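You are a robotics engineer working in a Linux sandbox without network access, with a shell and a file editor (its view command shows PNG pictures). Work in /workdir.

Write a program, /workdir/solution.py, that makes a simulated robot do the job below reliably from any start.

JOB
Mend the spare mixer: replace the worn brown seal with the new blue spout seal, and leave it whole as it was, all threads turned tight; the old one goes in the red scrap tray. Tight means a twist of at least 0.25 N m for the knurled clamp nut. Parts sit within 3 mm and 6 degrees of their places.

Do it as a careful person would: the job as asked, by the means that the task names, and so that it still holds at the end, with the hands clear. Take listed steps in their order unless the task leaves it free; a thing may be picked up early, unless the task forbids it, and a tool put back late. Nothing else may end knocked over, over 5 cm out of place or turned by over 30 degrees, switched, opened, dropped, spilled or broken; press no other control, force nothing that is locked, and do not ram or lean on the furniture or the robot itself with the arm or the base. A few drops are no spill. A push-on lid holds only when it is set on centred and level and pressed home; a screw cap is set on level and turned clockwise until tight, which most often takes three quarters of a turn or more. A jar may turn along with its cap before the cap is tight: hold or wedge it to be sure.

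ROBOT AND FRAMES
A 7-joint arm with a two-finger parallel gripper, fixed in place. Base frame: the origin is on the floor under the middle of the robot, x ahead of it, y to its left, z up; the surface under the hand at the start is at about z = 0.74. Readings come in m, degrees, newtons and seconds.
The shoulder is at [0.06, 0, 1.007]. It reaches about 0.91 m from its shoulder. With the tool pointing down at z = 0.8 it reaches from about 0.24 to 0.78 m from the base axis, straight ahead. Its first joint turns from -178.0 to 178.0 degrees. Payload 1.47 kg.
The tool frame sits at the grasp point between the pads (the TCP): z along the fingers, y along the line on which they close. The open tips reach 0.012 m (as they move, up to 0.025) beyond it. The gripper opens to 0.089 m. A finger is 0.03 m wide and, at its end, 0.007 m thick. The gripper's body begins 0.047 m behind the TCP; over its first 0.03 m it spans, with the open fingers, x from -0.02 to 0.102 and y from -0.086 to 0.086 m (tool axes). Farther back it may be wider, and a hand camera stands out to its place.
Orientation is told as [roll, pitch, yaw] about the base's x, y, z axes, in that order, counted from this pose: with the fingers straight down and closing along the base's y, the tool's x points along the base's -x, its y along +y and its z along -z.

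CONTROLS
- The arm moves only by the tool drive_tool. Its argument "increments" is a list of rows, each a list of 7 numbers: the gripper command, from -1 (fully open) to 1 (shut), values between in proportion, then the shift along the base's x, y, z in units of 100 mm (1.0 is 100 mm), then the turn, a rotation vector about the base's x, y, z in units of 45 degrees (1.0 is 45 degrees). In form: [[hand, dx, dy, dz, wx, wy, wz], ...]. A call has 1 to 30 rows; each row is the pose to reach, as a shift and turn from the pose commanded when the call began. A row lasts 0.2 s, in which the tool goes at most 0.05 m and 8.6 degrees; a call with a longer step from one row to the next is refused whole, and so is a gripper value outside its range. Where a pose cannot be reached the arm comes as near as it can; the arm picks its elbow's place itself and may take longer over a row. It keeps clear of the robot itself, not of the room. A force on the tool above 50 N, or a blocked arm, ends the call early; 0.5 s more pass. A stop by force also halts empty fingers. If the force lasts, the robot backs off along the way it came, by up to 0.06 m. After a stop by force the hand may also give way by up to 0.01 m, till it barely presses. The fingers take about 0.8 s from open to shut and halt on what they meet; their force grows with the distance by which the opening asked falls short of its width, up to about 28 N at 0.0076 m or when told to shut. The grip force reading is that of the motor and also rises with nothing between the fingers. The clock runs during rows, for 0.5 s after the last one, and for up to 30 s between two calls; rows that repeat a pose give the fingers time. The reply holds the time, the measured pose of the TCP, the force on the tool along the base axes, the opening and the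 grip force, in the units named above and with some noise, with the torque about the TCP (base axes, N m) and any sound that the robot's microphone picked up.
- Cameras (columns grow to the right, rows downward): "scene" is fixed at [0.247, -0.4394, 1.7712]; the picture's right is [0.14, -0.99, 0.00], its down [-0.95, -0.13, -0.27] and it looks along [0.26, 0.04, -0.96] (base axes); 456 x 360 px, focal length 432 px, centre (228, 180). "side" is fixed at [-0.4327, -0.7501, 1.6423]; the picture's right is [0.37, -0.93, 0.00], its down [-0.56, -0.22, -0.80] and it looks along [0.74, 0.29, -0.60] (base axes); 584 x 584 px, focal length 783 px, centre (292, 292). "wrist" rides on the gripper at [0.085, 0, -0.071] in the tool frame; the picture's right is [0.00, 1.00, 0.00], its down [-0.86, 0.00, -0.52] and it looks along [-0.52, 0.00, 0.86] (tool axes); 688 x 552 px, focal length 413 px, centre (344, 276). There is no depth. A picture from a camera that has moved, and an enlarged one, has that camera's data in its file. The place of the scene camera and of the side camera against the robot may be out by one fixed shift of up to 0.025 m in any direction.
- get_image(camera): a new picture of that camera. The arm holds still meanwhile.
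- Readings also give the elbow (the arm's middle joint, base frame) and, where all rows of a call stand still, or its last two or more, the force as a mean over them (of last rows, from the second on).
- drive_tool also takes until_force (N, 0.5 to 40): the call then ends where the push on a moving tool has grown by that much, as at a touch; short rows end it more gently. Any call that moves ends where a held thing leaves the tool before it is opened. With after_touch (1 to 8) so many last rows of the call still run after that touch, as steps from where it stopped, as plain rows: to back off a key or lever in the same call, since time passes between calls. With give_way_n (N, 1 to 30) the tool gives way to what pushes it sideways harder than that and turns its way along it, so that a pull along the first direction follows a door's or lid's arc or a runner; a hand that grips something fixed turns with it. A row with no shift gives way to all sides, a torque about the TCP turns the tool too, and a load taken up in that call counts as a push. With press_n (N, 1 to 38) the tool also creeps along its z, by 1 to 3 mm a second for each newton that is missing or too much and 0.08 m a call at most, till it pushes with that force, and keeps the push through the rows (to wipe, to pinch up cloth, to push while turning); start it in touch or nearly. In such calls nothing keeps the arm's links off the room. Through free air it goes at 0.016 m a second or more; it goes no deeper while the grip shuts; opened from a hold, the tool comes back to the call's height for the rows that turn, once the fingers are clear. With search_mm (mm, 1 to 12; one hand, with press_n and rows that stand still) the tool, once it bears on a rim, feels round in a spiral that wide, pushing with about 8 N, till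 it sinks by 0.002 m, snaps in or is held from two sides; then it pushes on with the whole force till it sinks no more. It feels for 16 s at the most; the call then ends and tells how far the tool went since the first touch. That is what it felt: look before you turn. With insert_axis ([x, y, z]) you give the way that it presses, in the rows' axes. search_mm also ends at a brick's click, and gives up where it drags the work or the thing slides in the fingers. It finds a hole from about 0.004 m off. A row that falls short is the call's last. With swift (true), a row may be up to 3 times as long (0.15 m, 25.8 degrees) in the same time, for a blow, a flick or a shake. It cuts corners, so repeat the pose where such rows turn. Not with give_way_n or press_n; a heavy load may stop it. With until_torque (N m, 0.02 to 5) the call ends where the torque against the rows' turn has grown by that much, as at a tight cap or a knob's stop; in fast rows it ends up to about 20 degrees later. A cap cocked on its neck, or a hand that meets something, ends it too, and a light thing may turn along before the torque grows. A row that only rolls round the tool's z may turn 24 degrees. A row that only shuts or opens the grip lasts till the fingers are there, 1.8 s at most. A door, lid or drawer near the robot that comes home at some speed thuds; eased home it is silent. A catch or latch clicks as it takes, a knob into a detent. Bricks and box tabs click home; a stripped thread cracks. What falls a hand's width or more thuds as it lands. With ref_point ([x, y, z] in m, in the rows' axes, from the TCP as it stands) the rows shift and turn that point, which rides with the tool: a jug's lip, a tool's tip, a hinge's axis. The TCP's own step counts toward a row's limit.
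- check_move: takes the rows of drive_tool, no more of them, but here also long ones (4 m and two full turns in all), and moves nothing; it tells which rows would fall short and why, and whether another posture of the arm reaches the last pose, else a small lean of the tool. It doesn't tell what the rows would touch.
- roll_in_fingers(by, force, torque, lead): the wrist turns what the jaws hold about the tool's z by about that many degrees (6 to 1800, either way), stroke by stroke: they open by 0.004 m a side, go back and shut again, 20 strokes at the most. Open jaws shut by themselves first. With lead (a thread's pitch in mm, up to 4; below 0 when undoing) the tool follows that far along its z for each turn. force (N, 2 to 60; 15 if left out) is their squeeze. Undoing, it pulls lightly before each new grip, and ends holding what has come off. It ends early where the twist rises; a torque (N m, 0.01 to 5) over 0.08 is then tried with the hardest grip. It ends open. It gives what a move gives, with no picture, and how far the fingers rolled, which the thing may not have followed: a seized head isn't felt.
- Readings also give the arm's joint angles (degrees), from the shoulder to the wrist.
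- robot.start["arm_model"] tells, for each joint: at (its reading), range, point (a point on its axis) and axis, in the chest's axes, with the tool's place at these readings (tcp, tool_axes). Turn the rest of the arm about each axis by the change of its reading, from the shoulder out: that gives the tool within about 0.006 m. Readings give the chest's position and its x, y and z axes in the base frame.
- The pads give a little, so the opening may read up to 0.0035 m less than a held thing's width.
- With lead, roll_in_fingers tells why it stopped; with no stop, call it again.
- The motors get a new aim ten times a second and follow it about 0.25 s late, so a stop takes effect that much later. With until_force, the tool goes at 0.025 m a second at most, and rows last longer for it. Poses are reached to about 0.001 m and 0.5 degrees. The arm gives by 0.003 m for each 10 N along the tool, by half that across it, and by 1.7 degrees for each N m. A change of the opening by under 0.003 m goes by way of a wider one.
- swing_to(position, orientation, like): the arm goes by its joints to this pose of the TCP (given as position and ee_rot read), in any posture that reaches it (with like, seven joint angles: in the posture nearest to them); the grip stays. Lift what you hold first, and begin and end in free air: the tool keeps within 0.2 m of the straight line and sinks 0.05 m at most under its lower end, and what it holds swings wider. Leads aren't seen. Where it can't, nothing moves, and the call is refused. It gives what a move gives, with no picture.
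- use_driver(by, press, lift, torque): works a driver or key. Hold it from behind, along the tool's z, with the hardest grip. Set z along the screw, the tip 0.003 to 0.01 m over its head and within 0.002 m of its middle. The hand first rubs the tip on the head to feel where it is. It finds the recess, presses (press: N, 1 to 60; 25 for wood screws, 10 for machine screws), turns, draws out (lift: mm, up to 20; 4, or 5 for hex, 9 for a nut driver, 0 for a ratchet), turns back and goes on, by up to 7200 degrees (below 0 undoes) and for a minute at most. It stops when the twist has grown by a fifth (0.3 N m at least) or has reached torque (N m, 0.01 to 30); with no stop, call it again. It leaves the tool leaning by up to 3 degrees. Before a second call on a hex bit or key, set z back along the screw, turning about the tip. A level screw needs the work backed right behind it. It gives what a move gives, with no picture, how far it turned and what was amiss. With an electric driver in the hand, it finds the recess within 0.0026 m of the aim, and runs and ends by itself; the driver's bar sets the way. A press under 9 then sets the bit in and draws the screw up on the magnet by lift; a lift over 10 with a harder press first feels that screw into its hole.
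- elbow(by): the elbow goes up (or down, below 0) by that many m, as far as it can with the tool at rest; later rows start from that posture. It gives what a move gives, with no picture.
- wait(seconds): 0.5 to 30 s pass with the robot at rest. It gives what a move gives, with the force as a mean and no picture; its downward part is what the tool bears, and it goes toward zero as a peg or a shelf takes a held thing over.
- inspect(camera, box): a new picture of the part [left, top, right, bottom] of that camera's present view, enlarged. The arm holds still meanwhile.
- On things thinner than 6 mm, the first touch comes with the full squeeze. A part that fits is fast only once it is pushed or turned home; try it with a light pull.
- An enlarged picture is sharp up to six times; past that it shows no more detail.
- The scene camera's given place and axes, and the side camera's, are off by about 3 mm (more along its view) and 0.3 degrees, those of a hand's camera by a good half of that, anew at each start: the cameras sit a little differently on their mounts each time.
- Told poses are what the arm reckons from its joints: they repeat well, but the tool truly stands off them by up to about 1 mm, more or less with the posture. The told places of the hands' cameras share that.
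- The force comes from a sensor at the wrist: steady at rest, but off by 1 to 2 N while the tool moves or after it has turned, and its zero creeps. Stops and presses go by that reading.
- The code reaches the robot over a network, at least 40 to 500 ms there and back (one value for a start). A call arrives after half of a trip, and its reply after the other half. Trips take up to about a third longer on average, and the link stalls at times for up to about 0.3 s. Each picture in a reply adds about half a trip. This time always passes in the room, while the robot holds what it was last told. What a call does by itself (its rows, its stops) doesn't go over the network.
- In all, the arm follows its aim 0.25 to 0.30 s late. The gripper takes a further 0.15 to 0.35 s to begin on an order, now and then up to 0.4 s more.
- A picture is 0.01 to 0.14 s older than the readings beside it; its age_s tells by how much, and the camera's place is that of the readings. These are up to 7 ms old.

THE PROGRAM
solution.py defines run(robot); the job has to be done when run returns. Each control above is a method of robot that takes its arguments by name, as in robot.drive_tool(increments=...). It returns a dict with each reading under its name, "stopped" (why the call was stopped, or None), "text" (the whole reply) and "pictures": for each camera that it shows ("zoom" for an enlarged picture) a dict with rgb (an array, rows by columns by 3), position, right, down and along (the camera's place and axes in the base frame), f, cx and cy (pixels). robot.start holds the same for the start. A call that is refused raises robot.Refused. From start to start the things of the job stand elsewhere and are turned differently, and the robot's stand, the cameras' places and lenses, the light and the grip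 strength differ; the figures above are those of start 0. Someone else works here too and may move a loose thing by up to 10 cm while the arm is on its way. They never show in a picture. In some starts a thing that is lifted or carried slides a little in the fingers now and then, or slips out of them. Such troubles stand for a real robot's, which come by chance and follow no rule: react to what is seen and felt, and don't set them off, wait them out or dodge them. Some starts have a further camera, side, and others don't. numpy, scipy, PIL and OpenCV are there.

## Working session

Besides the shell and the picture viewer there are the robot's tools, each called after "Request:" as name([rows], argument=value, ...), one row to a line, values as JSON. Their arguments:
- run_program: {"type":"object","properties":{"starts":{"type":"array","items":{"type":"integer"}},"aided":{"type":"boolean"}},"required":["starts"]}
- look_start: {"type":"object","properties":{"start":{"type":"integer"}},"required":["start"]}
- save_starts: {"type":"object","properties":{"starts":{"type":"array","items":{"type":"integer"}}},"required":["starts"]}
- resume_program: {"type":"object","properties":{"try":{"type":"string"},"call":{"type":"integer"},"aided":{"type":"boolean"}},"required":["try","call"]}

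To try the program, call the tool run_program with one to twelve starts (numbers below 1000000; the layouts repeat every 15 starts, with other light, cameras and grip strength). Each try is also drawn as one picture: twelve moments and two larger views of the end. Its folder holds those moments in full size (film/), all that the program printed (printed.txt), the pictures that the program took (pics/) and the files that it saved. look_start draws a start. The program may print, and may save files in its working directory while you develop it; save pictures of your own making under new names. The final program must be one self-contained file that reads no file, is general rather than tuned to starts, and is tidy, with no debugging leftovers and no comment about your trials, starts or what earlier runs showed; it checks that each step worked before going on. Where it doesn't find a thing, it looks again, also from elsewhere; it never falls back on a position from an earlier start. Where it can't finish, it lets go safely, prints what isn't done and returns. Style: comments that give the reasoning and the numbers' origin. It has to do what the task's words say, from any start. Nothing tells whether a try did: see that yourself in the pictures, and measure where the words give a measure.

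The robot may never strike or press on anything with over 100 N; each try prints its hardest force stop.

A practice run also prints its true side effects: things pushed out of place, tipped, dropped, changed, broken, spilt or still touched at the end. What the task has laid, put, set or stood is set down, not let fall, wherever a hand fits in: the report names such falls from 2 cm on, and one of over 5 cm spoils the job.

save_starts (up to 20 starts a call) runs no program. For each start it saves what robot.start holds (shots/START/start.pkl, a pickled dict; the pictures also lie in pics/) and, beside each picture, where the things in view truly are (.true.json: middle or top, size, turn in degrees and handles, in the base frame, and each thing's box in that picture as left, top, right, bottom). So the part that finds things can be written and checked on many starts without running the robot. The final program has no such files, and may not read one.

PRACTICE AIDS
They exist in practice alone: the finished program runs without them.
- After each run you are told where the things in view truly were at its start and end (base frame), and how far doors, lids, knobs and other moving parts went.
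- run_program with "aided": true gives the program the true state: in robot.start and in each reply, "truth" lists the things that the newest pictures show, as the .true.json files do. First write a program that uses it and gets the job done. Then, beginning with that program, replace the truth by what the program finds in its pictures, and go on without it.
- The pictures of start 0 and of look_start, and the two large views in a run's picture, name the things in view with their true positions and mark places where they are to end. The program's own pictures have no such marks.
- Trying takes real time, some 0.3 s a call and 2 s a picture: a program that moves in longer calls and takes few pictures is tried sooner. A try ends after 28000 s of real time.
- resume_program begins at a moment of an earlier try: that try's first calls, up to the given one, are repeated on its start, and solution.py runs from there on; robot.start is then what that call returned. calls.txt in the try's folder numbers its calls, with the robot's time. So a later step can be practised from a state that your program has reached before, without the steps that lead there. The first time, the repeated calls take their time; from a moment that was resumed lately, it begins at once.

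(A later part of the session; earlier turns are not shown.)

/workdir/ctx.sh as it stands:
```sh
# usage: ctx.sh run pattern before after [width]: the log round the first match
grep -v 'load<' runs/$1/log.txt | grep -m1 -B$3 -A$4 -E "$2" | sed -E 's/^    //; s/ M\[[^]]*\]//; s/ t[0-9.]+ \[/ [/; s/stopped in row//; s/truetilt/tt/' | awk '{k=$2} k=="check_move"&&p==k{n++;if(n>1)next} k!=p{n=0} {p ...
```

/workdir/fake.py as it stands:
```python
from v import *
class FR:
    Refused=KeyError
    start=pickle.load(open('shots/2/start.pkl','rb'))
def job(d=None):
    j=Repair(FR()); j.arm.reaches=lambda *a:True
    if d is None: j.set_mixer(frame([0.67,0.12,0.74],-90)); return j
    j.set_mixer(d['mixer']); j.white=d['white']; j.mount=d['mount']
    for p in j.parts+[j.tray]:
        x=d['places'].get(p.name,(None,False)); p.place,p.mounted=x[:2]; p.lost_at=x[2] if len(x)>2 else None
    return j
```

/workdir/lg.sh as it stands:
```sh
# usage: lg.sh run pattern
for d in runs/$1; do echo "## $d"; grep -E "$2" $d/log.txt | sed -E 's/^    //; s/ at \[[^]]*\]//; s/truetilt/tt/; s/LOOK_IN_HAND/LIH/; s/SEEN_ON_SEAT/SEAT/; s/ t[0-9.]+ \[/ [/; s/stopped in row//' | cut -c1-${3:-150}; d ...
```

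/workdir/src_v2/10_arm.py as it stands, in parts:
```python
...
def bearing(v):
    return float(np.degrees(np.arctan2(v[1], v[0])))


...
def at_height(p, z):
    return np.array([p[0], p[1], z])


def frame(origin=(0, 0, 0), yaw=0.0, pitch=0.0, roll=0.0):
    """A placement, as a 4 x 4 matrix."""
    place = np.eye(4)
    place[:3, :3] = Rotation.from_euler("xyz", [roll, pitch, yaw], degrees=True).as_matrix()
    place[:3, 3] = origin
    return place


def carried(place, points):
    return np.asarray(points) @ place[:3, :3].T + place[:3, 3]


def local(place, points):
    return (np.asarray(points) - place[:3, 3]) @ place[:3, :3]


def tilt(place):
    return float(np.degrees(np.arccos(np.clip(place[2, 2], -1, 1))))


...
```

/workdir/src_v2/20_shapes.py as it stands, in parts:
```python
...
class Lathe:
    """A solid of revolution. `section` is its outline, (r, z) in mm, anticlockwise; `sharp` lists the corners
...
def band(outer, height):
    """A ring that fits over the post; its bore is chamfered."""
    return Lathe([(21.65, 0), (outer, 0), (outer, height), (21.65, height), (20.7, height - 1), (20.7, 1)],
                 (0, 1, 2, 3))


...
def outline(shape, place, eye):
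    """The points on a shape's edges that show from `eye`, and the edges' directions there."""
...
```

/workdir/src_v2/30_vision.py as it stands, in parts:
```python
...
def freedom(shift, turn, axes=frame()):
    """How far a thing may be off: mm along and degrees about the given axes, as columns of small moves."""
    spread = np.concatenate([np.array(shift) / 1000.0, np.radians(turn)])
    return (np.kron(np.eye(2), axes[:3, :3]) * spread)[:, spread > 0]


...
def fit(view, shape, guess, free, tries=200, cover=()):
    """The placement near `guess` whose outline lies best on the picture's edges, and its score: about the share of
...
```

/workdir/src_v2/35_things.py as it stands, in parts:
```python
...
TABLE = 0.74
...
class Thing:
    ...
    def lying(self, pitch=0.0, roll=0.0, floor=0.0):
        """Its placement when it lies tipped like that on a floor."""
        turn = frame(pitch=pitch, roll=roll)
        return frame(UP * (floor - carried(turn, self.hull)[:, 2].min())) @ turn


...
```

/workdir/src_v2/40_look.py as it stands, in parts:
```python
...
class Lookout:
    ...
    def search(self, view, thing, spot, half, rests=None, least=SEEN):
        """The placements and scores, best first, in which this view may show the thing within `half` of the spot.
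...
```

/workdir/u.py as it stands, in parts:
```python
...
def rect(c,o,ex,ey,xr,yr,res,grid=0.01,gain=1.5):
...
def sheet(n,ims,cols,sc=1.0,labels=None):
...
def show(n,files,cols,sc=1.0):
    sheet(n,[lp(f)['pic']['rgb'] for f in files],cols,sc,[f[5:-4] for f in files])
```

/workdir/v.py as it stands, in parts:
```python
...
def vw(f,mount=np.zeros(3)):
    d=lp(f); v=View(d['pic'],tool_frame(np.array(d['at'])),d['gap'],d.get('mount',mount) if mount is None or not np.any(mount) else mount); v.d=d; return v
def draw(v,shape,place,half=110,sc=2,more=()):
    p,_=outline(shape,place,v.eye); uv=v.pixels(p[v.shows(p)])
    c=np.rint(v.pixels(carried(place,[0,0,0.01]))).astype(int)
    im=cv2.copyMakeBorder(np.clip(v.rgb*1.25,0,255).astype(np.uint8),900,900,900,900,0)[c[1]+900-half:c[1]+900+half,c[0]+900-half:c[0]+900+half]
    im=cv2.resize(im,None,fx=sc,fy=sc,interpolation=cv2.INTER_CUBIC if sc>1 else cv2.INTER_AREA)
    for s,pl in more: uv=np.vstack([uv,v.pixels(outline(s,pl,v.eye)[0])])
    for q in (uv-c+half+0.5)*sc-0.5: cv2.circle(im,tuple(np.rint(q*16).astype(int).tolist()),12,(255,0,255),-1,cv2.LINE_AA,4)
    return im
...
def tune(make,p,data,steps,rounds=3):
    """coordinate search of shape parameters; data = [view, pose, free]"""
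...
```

Request:
run_program(starts=[2], aided=true)

```text
start 2: the program ran to its end; ended at 496 s after 195 calls; force stops 0; side effects: none; picture: runs/025_start2/film.png
truly, at the start (base frame, m): blue spout seal middle [0.636, 0.338, 0.759], turned -121.0 degrees; swivel spout middle [0.67, 0.05, 0.847], turned 0.0 degrees; slide ring middle [0.67, 0.12, 0.86], turned 0.0 degrees; knurled clamp nut middle [0.67, 0.12, 0.874], turned 0.0 degrees; dome cover middle [0.67, 0.12, 0.88], turned 0.0 degrees; mixer handle middle [0.67, 0.087, 0.911], turned 0.0 degrees; worn brown seal middle [0.67, 0.12, 0.813], turned 0.0 degrees; mixer scrap top [0.765, -0.145, 0.744], turned -90.0 degrees
truly, at the end (base frame, m): blue spout seal middle [0.636, 0.338, 0.759], turned -121.0 degrees; swivel spout middle [0.67, 0.05, 0.847], turned 0.0 degrees; slide ring middle [0.67, 0.12, 0.86], turned 0.0 degrees; dome cover middle [0.67, 0.12, 0.88], turned 0.0 degrees; mixer handle middle [0.67, 0.087, 0.911], turned 0.0 degrees; worn brown seal middle [0.67, 0.12, 0.813], turned 0.0 degrees; mixer scrap top [0.765, -0.145, 0.744], turned -90.0 degrees; mixer parts board middle [0.731, 0.337, 0.762], turned -121.0 degrees
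0002]
 lean 30 15 [-5,19,51,147,36,-10,-53] back [44,17,-2,126,1,38,-16] |via out [41,13,2,150,4,-14,-3][2,16,31,148,-24,-11,-2] direct back [10,20,32,126,-17,39,12] el [10,20,32,126,-17,39,12]
 lean 30 40 [-29,28,62,144,-3,4,-53] back [6,21,36,126,-20,39,-26] |via out [56,15,-23,146,-45,-14,40][-40,45,67,138,-62,14,-9] direct back [-16,33,61,123,-41,47,29] el [42,17,0,126,0,37,0]
 lean 30 90 [8,23,24,121,28,47,-122] back [29,17,13,126,-7,38,-85] |via out [43,13,-2,150,-2,-13,2][-38,64,76,120,-41,52,-74] direct back [-11,28,54,124,-34,44,24] el [4,21,38,125,-21,39,15]
 lean 45 15 [10,24,21,154,-22,-38,-9] back [-1,23,44,125,-24,41,3] |via out [68,25,-30,155,-14,-43,18][54,26,-27,150,-41,-46,18] direct back [-8,26,51,125,-31,42,22] el [14,19,29,126,-15,38,11]
 lean 45 40 [-40,46,68,149,-1,-9,-69] back [10,20,32,126,-17,39,-28] |via out [70,25,-32,155,-15,-43,20][43,35,-29,131,-79,-55,28] direct back [75,55,-57,89,-130,-64,144] el [57,44,-25,86,-159,-55,164]
 lean 45 90 [-1,30,28,117,36,56,-132] back [28,17,14,126,-7,37,-85] |via out [42,22,0,155,0,-42,0][22,57,-2,77,-134,-73,43] direct back [69,50,-45,88,-141,-60,151] el [55,44,-22,85,-161,-55,166]
r 0.62 yaw 0:[41,40,1,89,-1,52,0] 100:[26,42,21,88,-17,53,-90] 130:[22,43,27,88,-22,54,-117] 150:[20,44,29,88,-24,55,-136] 170:[17,45,33,87,-27,56,-154] 0:[40,40,2,89,-2,52,1]
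 elbow [40,40,2,88,-2,52,1] [-0.0001  0.0002 -0.0002]
 lean 30 15 [24,32,18,119,8,3,-28] back [40,40,3,88,-2,52,-14] |via out [42,30,0,120,0,0,0][20,32,21,119,-4,3,-18] direct back [37,40,6,89,-5,52,3] el [37,40,6,89,-5,52,3]
 lean 30 40 [5,38,36,112,7,16,-57] back [31,40,13,88,-11,52,-33] |via out [40,30,1,120,-7,0,5][-4,43,44,112,-16,16,-41] direct back [28,41,18,89,-14,53,9] el [28,41,18,89,-14,53,9]
 lean 30 90 [-1,56,48,85,-10,56,-94] back [17,45,33,88,-28,56,-74] |via out [34,31,5,119,-24,1,19][-10,67,64,84,-30,61,-83] direct back [16,45,34,88,-28,56,16] el [32,40,13,89,-10,52,6]
 lean 45 15 [12,38,26,126,-12,-22,-16] back [31,41,14,88,-12,52,-8] |via out [51,35,-12,127,-13,-27,16][26,36,4,122,-42,-25,18] direct back [18,45,32,87,-27,56,16] el [36,40,8,88,-7,52,4]
 lean 45 40 [-15,51,55,119,7,2,-70] back [31,41,14,89,-12,52,-33] |via out [48,34,-8,127,-8,-26,10][-26,68,62,113,-64,12,-17] direct back [7,52,48,86,-42,61,23] el [29,41,16,88,-13,53,8]
 lean 45 90 [-6,64,52,81,-1,61,-102] back [18,45,32,88,-27,56,-74] |via out [54,35,-17,126,-18,-27,22][-16,87,80,78,-40,70,-82] direct back [4,55,54,86,-48,64,26] el [25,42,21,88,-18,53,10]
```

```bash
cd /workdir && head -10 runs/025_start2/printed.txt
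```

```text
r 0.36 yaw 0:[40,-2,2,151,0,30,0] 100:[41,-2,1,151,0,31,-100] 130:[42,-2,0,151,0,31,-130] 150:[42,-2,0,151,0,31,-150] 170:[42,-2,0,151,0,31,-170] 0:[36,-2,6,151,1,30,0]
 elbow [36,-2,6,151,1,30,0] [ 0.0004 -0.0001 -0.0002]
 lean 30 15 [76,-3,-26,155,122,2,-129] back [30,-2,13,151,1,31,-16] |via out [55,-2,-12,173,4,-21,-3][47,1,-26,168,-53,-22,19] direct back [125,-21,-87,150,-36,37,26] el [121,-11,-82,151,-21,33,15]
 lean 30 40 [111,-30,-97,164,-44,2,-27] back [125,-18,-87,150,-32,36,-16] |via out [112,-26,-87,159,-116,16,89][151,-18,-137,145,-124,-20,58] direct back X[176,-12,-140,135,-175,-20,143] el [176,-12,-140,135,-175,-20,143]
 lean 30 90 [34,4,-6,145,42,47,-137] back [40,-2,2,151,0,30,-90] |via out [44,-2,-1,173,1,-21,0][33,31,-17,118,-135,-55,31] direct back [81,29,-50,121,-148,-44,148] el [74,26,-41,120,-155,-42,155]
 lean 45 15 [-11,-11,54,163,142,28,-148] back [-28,-6,71,151,12,31,-23] |via out [-26,-40,90,165,150,31,-111][-17,-14,61,164,140,30,-145] direct back [-38,-10,82,151,20,32,-15] el [-11,-3,54,151,6,31,-4]
 lean 45 40 [3,-4,27,161,102,37,-146] back [-4,-3,46,151,4,31,-43] |via out [56,18,-14,176,-3,-59,5][29,23,-24,157,-78,-54,4] direct back [81,29,-50,121,-147,-44,148] el [75,27,-42,120,-154,-42,154]
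 lean 45 90 [29,12,-9,139,50,62,-150] back [42,-2,0,151,0,31,-90] |via out [41,17,1,176,0,-58,0][22,40,-12,114,-129,-66,21] direct back [80,28,-49,121,-149,-44,149] el [73,26,-40,120,-155,-42,156]
r 0.48 yaw 0:[42,17,0,126,0,37,0] 100:[26,18,17,126,-8,38,-94] 130:[20,18,22,126,-11,38,-122] 150:[17,19,25,126,-13,38,-140] 170:[16,19,26,126,-14,38,-160] 0:[39,17,3,126,-1,37,1]
 elbow [39,17,3,126,-1,37,0] [-0.     -0.0002 -0.0002]
```

```bash
cd /workdir && sh ctx.sh 024_start3 'ASLANT brown' 3 12; ls runs/024_start3/*.pkl | sed 's/.*\///' | sed -n '14,22p;52,64p' | tr '\n' ' '; sh ctx.sh 024_start3 'DROP blue' 0 16 | grep -E 'SEARCH|ASLANT|get_im'; sh lg.sh 024_start10 '(DROP|CHOOSE_HOLD|LOOK_IN_HAND|SET_DOWN|PRINT|ASLANT) spout' | head -16;  sh lg.sh 024_start6 '(DROP|CHOOSE_HOLD|LOOK_IN_HAND|SET_DOWN|PRINT|ASLANT) (handle|clamp)' | head -44
```

```text
SEARCH brown seal at [0.6687, 0.3603, 0.751] tilt 25.2 yaw 135.2 ERR [0.7 -0.8 -3.3] tt 26 yaw 59.0 all 25:0.67 28:0.65 24:0.62 22:0.55 33:0.54 sc 0.67
156 go<go_to_look<look_aslant [0.6696,0.3613,0.8428] [0.1,0.0,148.9] F[-0.68,0.0,0.18] g0.0887/0.0 E=1.08 
157 inspect lookaslant-brown
LOOK_ASLANT brown seal at [0.6681, 0.3605, 0.7536] tilt 26.3 yaw 135.0 ERR [0.1 -0.6 -0.7] tt 26 yaw 59.0 best 0.70 sc 0.73
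158 check_move 'every row is in reach'
CHOOSE_HOLD brown seal plain True tool [6.8 19.3 -146.3] miss 0 sc 0.00
159 go<reach_for<pick [0.6705,0.3698,0.8147] [6.7,19.5,-146.3] F[-0.19,-0.03,-0.21] g0.0661/0.1 E=1.15 
160 feel<reach_for<pick [0.6724,0.3659,0.7739] [6.6,19.5,-146.4] F[0.0,-0.1,0.3] g0.0661/0.1 E=1.13 
161 reach_for<pick [0.6724,0.366,0.7787] [6.7,19.5,-146.4] F[0.0,0.0,0.1] g0.0661/0.2 E=1.13 
162 grip<close_on<pick [0.6725,0.3663,0.7799] [6.5,19.5,-146.4] F[0.32,0.13,2.33] g0.052/27.6 E=1.13 
163 lift<pick [0.6723,0.3665,0.7987] [6.6,19.5,-146.4] F[0.2,-0.2,-0.7] g0.052/27.9 E=1.14 
164 go<go_to_look<look_down [0.6614,0.332,0.8596] [0.1,43.0,-151.0] F[0.09,-0.01,-0.63] g0.052/27.0 E=1.22 
165 get_image find-scrap
SEARCH scrap tray None true ([0.705, 0.323, 0.843], 23) all  sc 0.34
166 go<go_to_look<seek_nearby [0.3217,0.264,1.0839] [0.0,31.2,-134.7] F[-0.21,-0.29,-0.83] g0.0517/27.8 E=1.24 
167 get_image find-scrap
p136_sightpost.pkl p151_find-brown.pkl p153_find-brown.pkl p155_find-brown.pkl p157_lookaslant-brown.pkl p165_find-scrap.pkl p167_find-scrap.pkl p169_find-scrap.pkl p171_find-scrap.pkl p334_lookaslant-blue.pkl p336_find-blue.pkl p338_find-blue.pkl p340_find-blue.pkl p342_find-blue.pkl p344_find-blue.pkl p346_find-blue.pkl p348_find-blue.pkl p354_seekonmixer-blue.pkl p356_lookaslant-blue.pkl p358_find-blue.pkl p360_find-blue.pkl p362_find-blue.pkl 310 get_image seekonmixer-blue
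SEARCH blue seal at [0.4576, 0.487, 0.8541] tilt 7.8 yaw 90.2 ERR [-2.0 2.8 -13.9] tt 35 yaw -32.0 all 8:0.56 8:0.55 8:0.55 11:0.53 11:0.53 sc 0.67
LOOK_ASLANT blue seal None true ([0.46, 0.484, 0.871], 35) best 0.00 sc 0.30
314 get_image find-blue
SEARCH blue seal None true ([0.46, 0.484, 0.871], 35) all  sc 0.74
## runs/024_start10
DROP spout [ 0.16  -0.052  0.106] [10. 10.]
PRINT spout: dropped on purpose
LOOK_ASLANT spout tilt 95.1 yaw 16.0 ERR [0.7 1.7 1.1] tt 92 yaw -99.0 best 0.50 sc 0.49
LOOK_ASLANT spout None true ([0.552, -0.007, 0.759], 92) best 0.00 sc 0.38
CHOOSE_HOLD spout plain False tool [19.2 4.1 -89.7] miss 29 sc 0.00
LIH spout d [10.1 9.2 -20.4] tip [16.5 -52.5] tilt 28.2 yaw 195.8 ERR [-2.8 -0.7 0.9] tt 27 yaw -173.0 sc 0.68
SET_DOWN spout tool [-49.7 0.0 98.5] uv [27.3 -10.6] miss 30 sc 0.68
LOOK_ASLANT spout tilt 86.0 yaw 166.3 ERR [-1.7 -4.9 1.6] tt 92 yaw 83.0 best 0.40 sc 0.48
LOOK_ASLANT spout tilt 90.3 yaw 166.4 ERR [-1.6 -3.8 1.4] tt 92 yaw 83.0 best 0.39 sc 0.51
LOOK_ASLANT spout tilt 96.8 yaw 197.8 ERR [-1.6 -0.8 0.9] tt 92 yaw 83.0 best 0.51 sc 0.50
CHOOSE_HOLD spout plain False tool [35.0 7.6 92.0] miss 15 sc 0.00
PRINT spout: a pose was out of reach
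LOOK_ASLANT spout tilt 88.1 yaw 166.3 ERR [-1.6 -4.1 1.6] tt 92 yaw 83.0 best 0.46 sc 0.49
LOOK_ASLANT spout tilt 89.6 yaw 166.4 ERR [-1.4 -5.2 1.6] tt 92 yaw 83.0 best 0.40 sc 0.40
CHOOSE_HOLD spout plain False tool [-28.1 18.2 85.0] miss 15 sc 0.00
## runs/024_start6
DROP handle [ 0.081 -0.192  0.154] [-12. -28.]
PRINT handle: dropped on purpose
LOOK_ASLANT handle tilt 174.2 yaw 5.0 ERR [-0.5 -0.3 0.2] tt 174 yaw -174.0 best 0.57 sc 0.59
LOOK_ASLANT handle tilt 174.0 yaw 5.0 ERR [-0.6 -0.3 0.2] tt 174 yaw -174.0 best 0.58 sc 0.61
CHOOSE_HOLD handle plain False tool [-1.9 -24.3 80.9] miss 95 sc 0.00
LIH handle d [-3.2 -0.4 -17.4] tip [-28.8 0.2] tilt 95.1 yaw 216.3 ERR [0.1 -0.1 0.7] tt 95 yaw -33.0 sc 0.67
SET_DOWN handle tool [0.1 54.8 -125.1] uv [13.8 -21.6] miss 95 sc 0.67
LOOK_ASLANT handle tilt 88.8 yaw 230.3 ERR [-0.2 0.3 0.4] tt 90 yaw 141.0 best 0.56 sc 0.62
LOOK_ASLANT handle tilt 88.6 yaw 230.1 ERR [-0.4 0.4 0.4] tt 90 yaw 141.0 best 0.53 sc 0.56
LOOK_ASLANT handle tilt 89.4 yaw 230.5 ERR [0.1 0.3 0.3] tt 90 yaw 141.0 best 0.55 sc 0.61
LOOK_ASLANT handle tilt 89.7 yaw 230.8 ERR [0.1 0.1 0.2] tt 90 yaw 141.0 best 0.55 sc 0.60
CHOOSE_HOLD handle plain False tool [-5.2 -13.8 -128.2] miss 38 sc 0.00
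PRINT handle: it slipped out of the fingers
LOOK_ASLANT handle tilt 173.9 yaw 237.3 ERR [-1.3 -0.1 0.9] tt 174 yaw 57.0 best 0.64 sc 0.70
CHOOSE_HOLD handle plain False tool [4.8 -25.5 10.1] miss 95 sc 0.00
LIH handle d [-2.5 -0.2 -16.0] tip [-29.0 -0.6] tilt 94.6 yaw 60.7 ERR [-0.8 0.6 -0.7] tt 94 yaw -38.0 sc 0.61
SET_DOWN handle tool [-0.3 55.2 -122.1] uv [11.9 -25.1] miss 95 sc 0.61
LOOK_ASLANT handle tilt 90.0 yaw 59.4 ERR [0.2 0.2 0.1] tt 90 yaw 149.0 best 0.49 sc 0.52
CHOOSE_HOLD handle plain False tool [9.2 -14.8 -123.0] miss 38 sc 0.00
LIH handle d [1.8 -0.5 -10.6] tip [-55.5 -0.6] tilt 20.7 yaw 60.3 ERR [-0.7 -0.7 1.5] tt 20 yaw 63.0 sc 0.71
SET_DOWN handle tool [0.3 54.7 -125.8] uv [12.3 -27.6] miss 41 sc 0.71
LOOK_ASLANT handle tilt 1.0 yaw 105.2 ERR [-1.0 0.6 -0.6] tt 0 yaw 104.0 best 0.62 sc 0.65
CHOOSE_HOLD handle plain True tool [1.0 0.3 15.2] miss 0 sc 0.00
LIH handle d [-0.2 -0.9 -1.2] tip [-0.1 1.1] tilt 0.8 yaw -0.8 ERR [-0.9 -0.0 0.8] tt 1 yaw -1.0 sc 0.73
SET_DOWN handle tool [1.4 0.1 -88.5] uv [9.4 -22.5] miss 0 sc 0.73
DROP clamp nut [-0.    -0.037  0.173] [0 0]
PRINT clamp nut: dropped on purpose
LOOK_ASLANT clamp nut tilt 0.3 yaw 90.0 ERR [0.3 -0.1 -0.4] tt 0 yaw 171.0 best 0.67 sc 0.69
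CHOOSE_HOLD clamp nut plain True tool [0.3 -0.1 -15.0] miss 0 sc 0.00
LIH clamp nut d [0.0 -0.6 -0.9] tip [0.2 0.1] tilt 0.3 yaw 20.2 ERR [-0.9 -0.6 -0.3] tt 0 yaw 101.0 sc 0.80
SET_DOWN clamp nut tool [0.5 -0.1 -84.8] uv [-0.2 -22.5] miss 0 sc 0.80
CHOOSE_HOLD clamp nut plain True tool [0.0 -0.0 -90.0] miss 0 sc 0.00
DROP clamp nut [-0.002 -0.14   0.121] [0 0]
PRINT clamp nut: dropped on purpose
LOOK_ASLANT clamp nut tilt 177.2 yaw 270.0 ERR [0.3 0.4 -1.2] tt 180 yaw 50.0 best 0.67 sc 0.68
CHOOSE_HOLD clamp nut plain False tool [0.1 -32.8 -0.1] miss 95 sc 0.00
LIH clamp nut d [-5.5 -0.0 -17.1] tip [-31.2 0.2] tilt 92.3 yaw 153.5 ERR [0.1 1.0 -1.5] tt 92 yaw -31.0 sc 0.69
SET_DOWN clamp nut tool [0.0 54.7 -119.5] uv [0.6 -22.8] miss 92 sc 0.69
PRINT clamp nut: a pose was out of reach
PRINT clamp nut: a pose was out of reach
PRINT clamp nut: a pose was out of reach
PRINT clamp nut: a pose was out of reach
PRINT clamp nut: a pose was out of reach
```

```bash
cd /workdir && sh lg.sh 024_start10 '(CHOOSE_HOLD|LOOK_IN_HAND|SET_DOWN|PRINT|ASLANT) spout' | sed -n '15,22p'; sh ctx.sh 024_start10 'in the way' 14 0;  sh ctx.sh 024_start6 'PRINT clamp nut: a pose' 3 0 300; python3 -c "
from u import *
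fs=['runs/024_start3/p310_seekonmixer-blue.pkl','runs/024_start3/p312_lookaslant-blue.pkl']+sorted(glob.glob('runs/024_start10/p*lookaslant-spout.pkl'))[:4:2]+['runs/024_start10/p413_find-spout.pkl',sorted(glob.glob('runs/024_start10/p*lookinhand-spout.pkl'))[2]]
show('a.png',fs,3,0.62)
"
```

```text
CHOOSE_HOLD spout plain False tool [-28.1 18.2 85.0] miss 15 sc 0.00
LIH spout d [5.8 -10.0 -1.4] tip [7.8 47.8] tilt 14.4 yaw 18.3 ERR [-1.6 4.3 1.2] tt 148 yaw -162.0 sc 0.10
PRINT spout: something was in the way under it
LIH spout d [5.8 -10.0 -1.4] tip [7.8 47.8] tilt 14.4 yaw 18.4 ERR [-2.8 3.9 1.7] tt 148 yaw -160.0 sc 0.18
PRINT spout: something was in the way under it
LIH spout d [5.8 -10.0 -1.4] tip [7.8 47.8] tilt 14.5 yaw 18.4 ERR [-2.2 4.3 2.8] tt 148 yaw -160.0 sc 0.17
PRINT spout: something was in the way under it
LIH spout d [5.8 -10.0 -1.4] tip [7.8 47.8] tilt 14.4 yaw 18.4 ERR [-2.6 4.6 2.6] tt 149 yaw -159.0 sc 0.17
434 go<reach_for<pick [0.5584,-0.0943,0.8337] [-28.1,18.1,85.1] F[-0.19,0.28,-0.44] g0.0368/0.1 E=1.28 
435 feel<reach_for<pick [0.587,-0.0912,0.7761] [-28.1,18.1,85.1] F[0.3,-0.1,0.0] g0.0368/0.1 E=1.23 [' 23: touch']
436 reach_for<pick [0.5866,-0.0922,0.7763] [-28.1,18.1,85.1] F[-0.1,-0.1,0.4] g0.0368/0.1 E=1.23 
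437 grip<close_on<pick [0.5868,-0.0923,0.7765] [-28.1,18.1,85.1] F[0.5,-0.39,0.57] g0.0209/24.3 E=1.23 
438 lift<pick [0.5866,-0.0923,0.7966] [-28.1,18.2,85.1] F[0.1,-0.3,-2.5] g0.0209/24.1 E=1.24 
439 check_move 'every row is in reach'
440 go<set_down<park [0.4588,0.1244,0.8713] [18.7,6.3,-135.0] F[-0.1,0.0,-2.5] g0.0209/24.4 E=1.26 
441 go<set_down<park [0.3863,0.2447,0.8541] [45.2,-0.1,-57.2] F[0.33,-0.37,-2.97] g0.0209/24.4 E=1.23 
442 inspect lookinhand-spout
LOOK_IN_HAND spout d [5.8 -10.0 -1.4] tip [7.8 47.8] tilt 14.4 yaw 18.3 ERR [-1.6 4.3 1.2] tt 148 yaw -162.0 sc 0.10
443 check_move 'every row is in reach'
444 go<set_down<park [0.3864,0.2447,0.8517] [45.2,-0.2,-57.2] F[0.29,-0.28,-2.83] g0.0209/24.6 E=1.23 
445 feel<set_down<park [0.3865,0.2441,0.801] [45.2,-0.2,-57.2] F[0.1,0.2,-2.4] g0.0209/24.3 E=1.21 [' 19: touch']
  ! set_down scores [0.1 0.1]
PRINT spout: something was in the way under it
  ! look_aslant scores []
554 go<go_to_look<seek_nearby [0.4888,0.3634,1.0567] [0.2,29.3,-131.9] F[-0.6,0.2,-0.2] g0.0888/0.1 E=1.20 ['out of reach,approached as far as the arm can: row 9 (row 9: joint 1 at its end (1 is at the shoulder); short by 0.026 m and 5.0 degrees)']
  ! find scores [0.72 0.69 0.54]
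PRINT clamp nut: a pose was out of reach
```

View /workdir/pics/a.png

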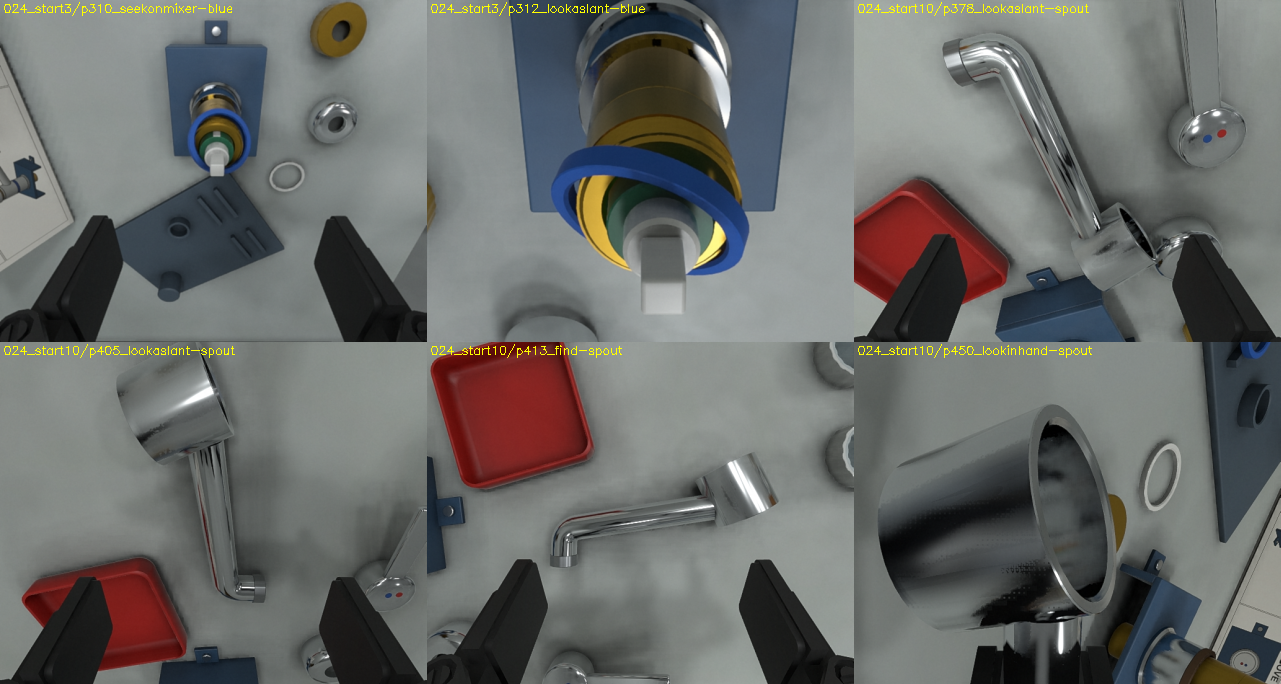

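```bash
cd /workdir && cat > t_sp.py <<'E'
from fake import *
ims=[]
for f in ['runs/024_start10/p413_find-spout.pkl','runs/024_start10/p376_find-spout.pkl']:
    v=vw(f,None); j=job(v.d); t=v.d['T']['swivel spout']
    fits=j.search(v,j.spout,np.array(t['centre']),0.05); P=fits[0][0]; print([(round(tilt(p)),round(s,2)) for p,s in fits],t)
    # settle on the table with the true tilt
    best=None
    for roll in (92,-92):
      for pitch in (4.5,):
        R=j.spout.lying(pitch,roll,TABLE); G=frame(at_height(P[:3,3],0),bearing(P[:,0]))@R
        c=fit(v,j.spout.shape,G,freedom([3,3,0],[0,0,3])); best=c if best is None or c[1]>best[1] else best
    P=best[0]; print(best[1],carried(P,[0.070,0,0.0315]))
    c=dict(v.d['pic']); c['position']=v.eye
    im=rect(c,P[:3,3],P[:3,0],P[:3,2],(-0.03,0.18),(-0.01,0.075),0.0002)
    for p in outline(j.spout.shape,P,v.eye)[0]:
        e,q=local(P,v.eye),local(P,p); q=e+(q-e)*e[1]/(e[1]-q[1]); cv2.circle(im,(int((q[0]+0.03)/0.0002),int((0.075-q[2])/0.0002)),1,(255,0,255),-1)
    ims.append(im)
sheet('a.png',ims,1)
E
python3 t_sp.py
```

```text
[(93, 0.48), (90, 0.44), (91, 0.38)] {'name': 'swivel spout', 'centre': [0.596, -0.075, 0.759], 'size': [0.049, 0.189, 0.064], 'yaw': 83.0, 'tilt': 92, 'foot_top_z': [0.724, 0.793]}
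0.4715322956827792 [ 0.59442538 -0.06963014  0.75924798]
[(89, 0.52), (92, 0.39), (88, 0.39), (90, 0.37)] {'name': 'swivel spout', 'centre': [0.552, -0.007, 0.759], 'size': [0.049, 0.189, 0.064], 'yaw': -99.0, 'tilt': 92, 'foot_top_z': [0.724, 0.793]}
0.4674837725969567 [ 0.55126122 -0.00294897  0.75924798]
```

View /workdir/pics/a.png

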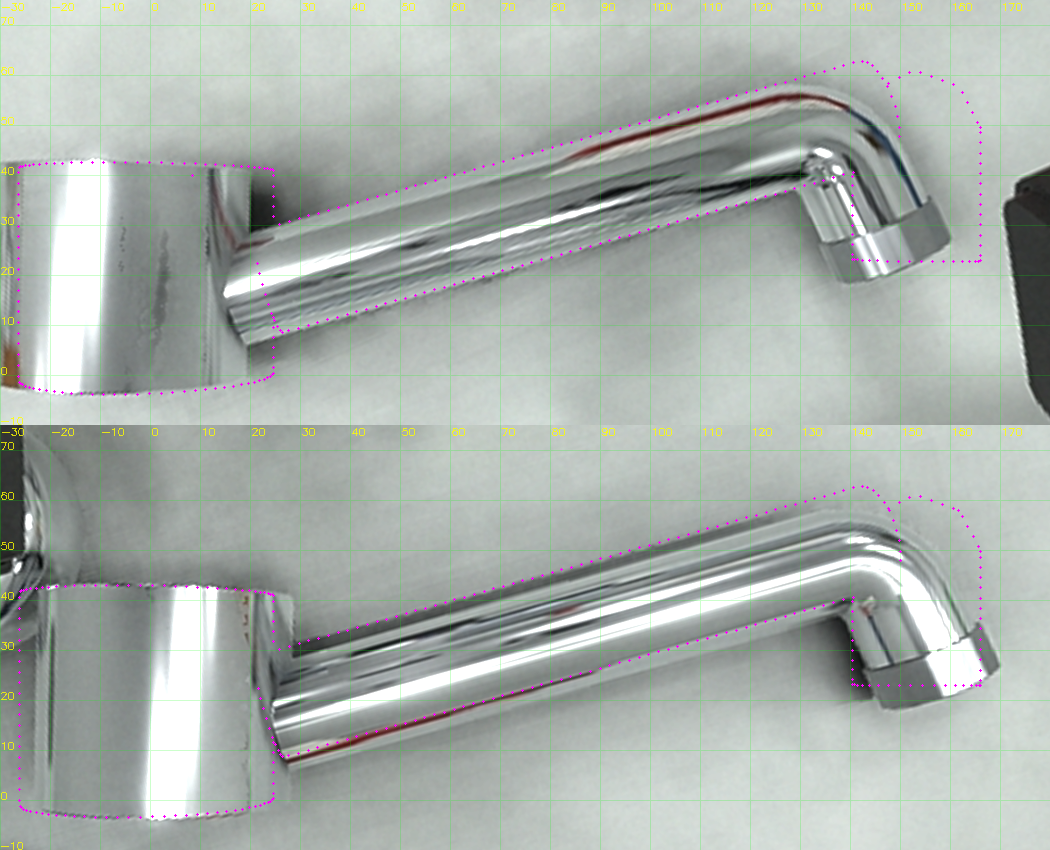

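```bash
cd /workdir && cat > t_sp.py <<'E'
from fake import *
def make(L,r,pitch,x,z,t,h):
    cap=lambda r,L:[(r,L),(0.87*r,L+r/2),(r/2,L+0.87*r),(0,L+r)]
    return [band(24.5,41),Lathe([(0,0),(10.5,0),*cap(r,L)],(),frame([0.024,0,0.0187],pitch=pitch)),
      Lathe([(0,0),(12,0),(12,9.3),(10,9.3),*cap(10,h)],(1,2),frame([x/1000,0,z/1000],pitch=t))]
p=[115,10,74.8,153.5,22.4,-21.5,23]
data=[]
for f in sorted(glob.glob('runs/024_start10/p*_lookaslant-spout.pkl'))+['runs/024_start10/p413_find-spout.pkl','runs/024_start10/p376_find-spout.pkl']:
    v=vw(f,None); t=v.d['T']['swivel spout']
    roll=92 if t['yaw']<0 else -92; c=[]
    for roll in (92,-92):
      for yaw in range(0,360,180):
       for dy in (-25,25):
        G=frame(yaw=t['yaw']+dy+yaw,pitch=4.5,roll=roll); G[:3,3]=t['centre']-G[:3,:3]@[0.070,0,0.0315]
        c.append((*fit(v,make(*p),G,freedom([2,2,1],[1,1,4])),roll))
    P,s,roll=max(c,key=lambda c:c[1]); print(f[-28:],roll,np.round(sorted(x[1] for x in c)[-3:],2),np.round((carried(P,[0.070,0,0.0315])-t['centre'])*1000,1))
    if s>0.45: data.append([v,P,freedom([2,2,0.3],[.3,.3,2])])
p=tune(make,p,data,[1,.2,.2,.5,.5,1.5,1])
sheet('a.png',[draw(d[0],make(*p),d[1],330,0.6) for d in data[:1]+data[-2:]],3)
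E
python3 t_sp.py
```

```text
10/p378_lookaslant-spout.pkl 92 [0.14 0.29 0.52] [ 0.2  1.2 -0.9]
10/p382_lookaslant-spout.pkl 92 [0.09 0.27 0.53] [-0.1  1.5 -0.7]
10/p405_lookaslant-spout.pkl 92 [0.07 0.24 0.48] [-1.   0.1  0.2]
10/p409_lookaslant-spout.pkl 92 [0.08 0.25 0.49] [-0.1  0.3 -0.2]
10/p415_lookaslant-spout.pkl 92 [0.08 0.24 0.47] [-0.6  0.   0.1]
10/p426_lookaslant-spout.pkl 92 [0.12 0.28 0.48] [-1.1 -1.2 -0.1]
10/p430_lookaslant-spout.pkl 92 [0.08 0.25 0.49] [-1.1 -0.4  0.3]
_start10/p413_find-spout.pkl 92 [0.17 0.28 0.47] [-0.9 -0.1 -0.4]
_start10/p376_find-spout.pkl 92 [0.12 0.31 0.52] [-1.1  2.1  0.5]
start 0.5040350972383388
[117.0, 9.8, 74.8, 154.0, 22.4, -23.0, 25.0] 0.52
[117.0, 9.8, 74.8, 154.0, 22.4, -23.9, 25.0] 0.522
[116.64, 9.66, 74.8, 154.18, 22.4, -24.44, 25.0] 0.526
```

```bash
cd /workdir && grep -h 'DROP brown' runs/024_start6/log.txt; grep -m2 'SEARCH brown' runs/024_start6/log.txt | cut -c1-120; python3 - <<'E'
import glob,re
for f in sorted(glob.glob('runs/0[12]*/log.txt')):
    L=open(f).read().split('\n'); pg=None
    for i,l in enumerate(L):
        m=re.search(r' g([0-9.]+)/([0-9.]+)',l)
        if 'DROP' in l: pg=None
        if not m: continue
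        g,F=map(float,m.groups())
        if pg and pg[1]>12 and g<pg[0]-0.006 : print(f[5:-8],l.split(' F[')[0][:90],pg[0],'left' in l,'thud' in l)
        pg=(g,F)
E
```

```text
    DROP brown seal [0.13  0.002 0.162] [0 0]
    SEARCH brown seal None true ([0.523, 0.321, 0.743], 180) all  sc 0.69
    SEARCH brown seal at [0.5225, 0.3214, 0.7467] tilt 8.9 yaw 135.0 ERR [-0.2 0.8 6.6] truetilt 180 yaw 164.0 all 9:0.6
014_start5 106 take t207.0 [0.5588,-0.46,0.9554] [0.2,0.0,-135.1] 0.0472 False False
014_start5 109 move<take t210.4 [0.5445,-0.4142,0.9603] [0.1,0.0,-135.0] 0.0088 True True
020_start1 85 go<set_down<park t202.4 [0.1274,0.4436,0.8379] [-0.1,0.1,-45.1] 0.049 True True
020_start1 109 go<set_down<park t259.2 [-0.0129,0.5563,0.8485] [-0.1,9.9,-45.0] 0.0209 False True
020_start10 273 go<put_on t643.9 [0.5241,0.171,0.9086] [0.2,-0.2,-89.1] 0.04 True False
023_start1 16 go<set_down<park t56.1 [0.0185,0.61,0.9068] [-0.2,0.0,-45.2] 0.04 True True
024_start6 79 go<set_down<park t302.3 [0.3465,0.2752,0.8577] [-0.8,53.1,-124.8] 0.0393 True False
024_start6 366 go<go_to_look<look_down t1234.0 [0.5737,0.2577,0.8657] [0.1,31.0,-153.2] 0.0489 True False
```

```bash
cd /workdir && awk '/^35[0-9] |^36[0-9] /{f=1} /===== blue/{f=0} f' runs/024_start6/log.txt | grep -vE 'check_move|get_image|inspect|recover' | sed -E 's/^    //; s/ M\[[^]]*\]//; s/ t[0-9.]+ \[/ [/; s/stopped in row//; s/truetilt/tt/' | cut -c1-170 | tail -36
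```

```text
SEARCH brown seal at [0.5237, 0.3209, 0.738] tilt 0.9 yaw 90.0 ERR [0.6 -0.1 -2.0] tt 180 yaw 164.0 all 1:0.75 12:0.70 11:0.67 11:0.67 10:0.67 sc 0.75
356 go<go_to_look<look_aslant [0.5244,0.321,0.8504] [0.4,-0.1,94.9] F[-0.97,-0.37,-0.17] g0.0888/0.1 E=1.23 
LOOK_ASLANT brown seal at [0.523, 0.321, 0.7384] tilt 0.1 yaw 90.0 ERR [-0.0 -0.0 -1.6] tt 180 yaw 164.0 best 0.78 sc 0.80
CHOOSE_HOLD brown seal plain True tool [0.2 45.1 -164.9] miss 0 sc 0.00
361 go<reach_for<pick [0.5178,0.318,0.7788] [0.2,44.9,-165.3] F[-0.13,-0.91,1.87] g0.066/0.0 E=1.17 
362 feel<reach_for<pick [0.5172,0.3185,0.7644] [0.4,44.9,-165.0] F[0.0,-1.8,1.3] g0.066/0.0 E=1.16 [' 7: touch']
363 reach_for<pick [0.5177,0.3185,0.7661] [0.3,44.9,-165.1] F[-0.5,-2.0,-1.3] g0.066/0.0 E=1.16 
364 grip<close_on<pick [0.5164,0.3206,0.7668] [0.0,45.1,-164.8] F[-2.29,-0.16,0.88] g0.0489/23.5 E=1.16 
365 lift<pick [0.5178,0.319,0.7863] [0.4,45.0,-164.9] F[0.2,0.0,-0.1] g0.0489/23.3 E=1.18 
366 go<go_to_look<look_down [0.5737,0.2577,0.8657] [0.1,31.0,-153.2] F[0.15,-0.36,0.19] g0.0408/0.1 E=1.27 [' 9: the held thing left the tool; the commanded pose is now t
  ! find scores []
PRINT brown seal: it slipped out of the fingers
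371 go<go_to_look<seek_nearby [0.3269,0.3305,1.0843] [0.1,30.9,-128.7] F[-0.23,-0.48,-0.05] g0.0888/0.1 E=1.26 
SEARCH brown seal at [0.5638, 0.2642, 0.7561] tilt 1.1 yaw 90.0 ERR [5.8 -0.9 -5.9] tt 180 yaw 165.0 all 1:0.70 3:0.68 1:0.66 3:0.66 14:0.60 sc 0.82
373 go<go_to_look<look_down [0.5314,0.2466,0.8643] [-0.1,30.9,-152.5] F[0.14,-0.06,-0.47] g0.0888/0.0 E=1.29 
SEARCH brown seal at [0.5586, 0.2656, 0.7602] tilt 0.7 yaw 90.0 ERR [0.6 0.6 -1.8] tt 180 yaw 165.0 all 1:0.68 3:0.64 8:0.63 9:0.57 10:0.56 sc 0.68
375 go<go_to_look<look_aslant [0.5593,0.2654,0.8526] [0.0,-0.1,87.8] F[-0.11,-0.43,0.42] g0.0888/0.0 E=1.25 
LOOK_ASLANT brown seal at [0.5585, 0.2656, 0.7608] tilt 0.2 yaw 90.0 ERR [0.5 0.6 -1.2] tt 180 yaw 165.0 best 0.72 sc 0.74
CHOOSE_HOLD brown seal plain True tool [0.3 45.0 -164.8] miss 0 sc 0.00
378 go<reach_for<pick [0.553,0.264,0.8009] [0.1,44.7,-165.1] F[0.15,0.03,-0.2] g0.066/0.0 E=1.26 
379 feel<reach_for<pick [0.5537,0.264,0.7823] [0.1,44.7,-165.0] F[-0.1,0.2,0.4] g0.066/0.0 E=1.25 
380 reach_for<pick [0.5533,0.2636,0.7865] [0.1,44.7,-165.1] F[0.1,0.2,-0.1] g0.066/0.0 E=1.25 
381 grip<close_on<pick [0.5534,0.2636,0.7865] [0.1,44.7,-165.1] F[-0.24,0.11,-0.05] g0.0492/23.1 E=1.25 
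382 lift<pick [0.5538,0.2638,0.8073] [0.1,44.7,-165.1] F[0.2,-0.3,0.5] g0.0492/23.0 E=1.26 
383 go<go_to_look<look_down [0.5742,0.2578,0.8644] [0.0,31.0,-153.6] F[0.13,-0.32,-0.14] g0.0492/23.6 E=1.27 
SEARCH scrap tray at [0.6186, 0.2728, 0.7403] tilt 0.0 yaw 131.5 ERR [0.6 0.8 0.3] tt 0 yaw -139.0 all 0:0.76 sc 0.76
386 go<set_down<scrap [0.6186,0.2724,0.8445] [0.0,45.0,-154.8] F[0.88,-0.11,0.85] g0.0489/23.5 E=1.23 
LOOK_IN_HAND brown seal d [1.4 -0.5 -0.7] tip [-1.6 -0.4] tilt 1.6 yaw 99.8 ERR [-0.1 0.5 -0.2] tt 178 yaw 172.0 sc 0.81
389 go<set_down<scrap [0.6185,0.2725,0.8407] [-0.2,46.5,-154.5] F[0.14,-0.11,0.22] g0.0489/22.4 E=1.23 
390 feel<set_down<scrap [0.6192,0.2727,0.7707] [-0.2,46.5,-154.4] F[0.3,-0.2,0.4] g0.0489/22.7 E=1.18 [' 26: touch']
391 grip<let_go<set_down [0.6192,0.2727,0.7707] [-0.2,46.5,-154.4] F[0.17,-0.07,0.09] g0.0621/0.0 E=1.18 
392 let_go<set_down<scrap [0.6186,0.2721,0.8112] [-0.2,46.5,-154.5] F[0.2,-0.1,0.2] g0.0621/0.0 E=1.21 
SET_DOWN brown seal tool [-0.2 46.5 -154.5] uv [14.8 4.8] miss 0 sc 0.81
393 go<go_to_look<look_down [0.5856,0.2561,0.8644] [0.1,31.0,-153.9] F[-0.27,-0.09,-0.15] g0.0888/0.0 E=1.27 
SEARCH scrap tray at [0.6191, 0.2728, 0.7402] tilt 0.0 yaw 131.5 ERR [0.1 0.8 0.2] tt 0 yaw -139.0 all 0:0.80 sc 0.80
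SEARCH brown seal at [0.6252, 0.2762, 0.7408] tilt 1.2 yaw 90.0 ERR [0.1 0.2 -3.2] tt 180 yaw 173.0 all 1:0.63 2:0.59 13:0.58 13:0.58 11:0.57 sc 0.63
```

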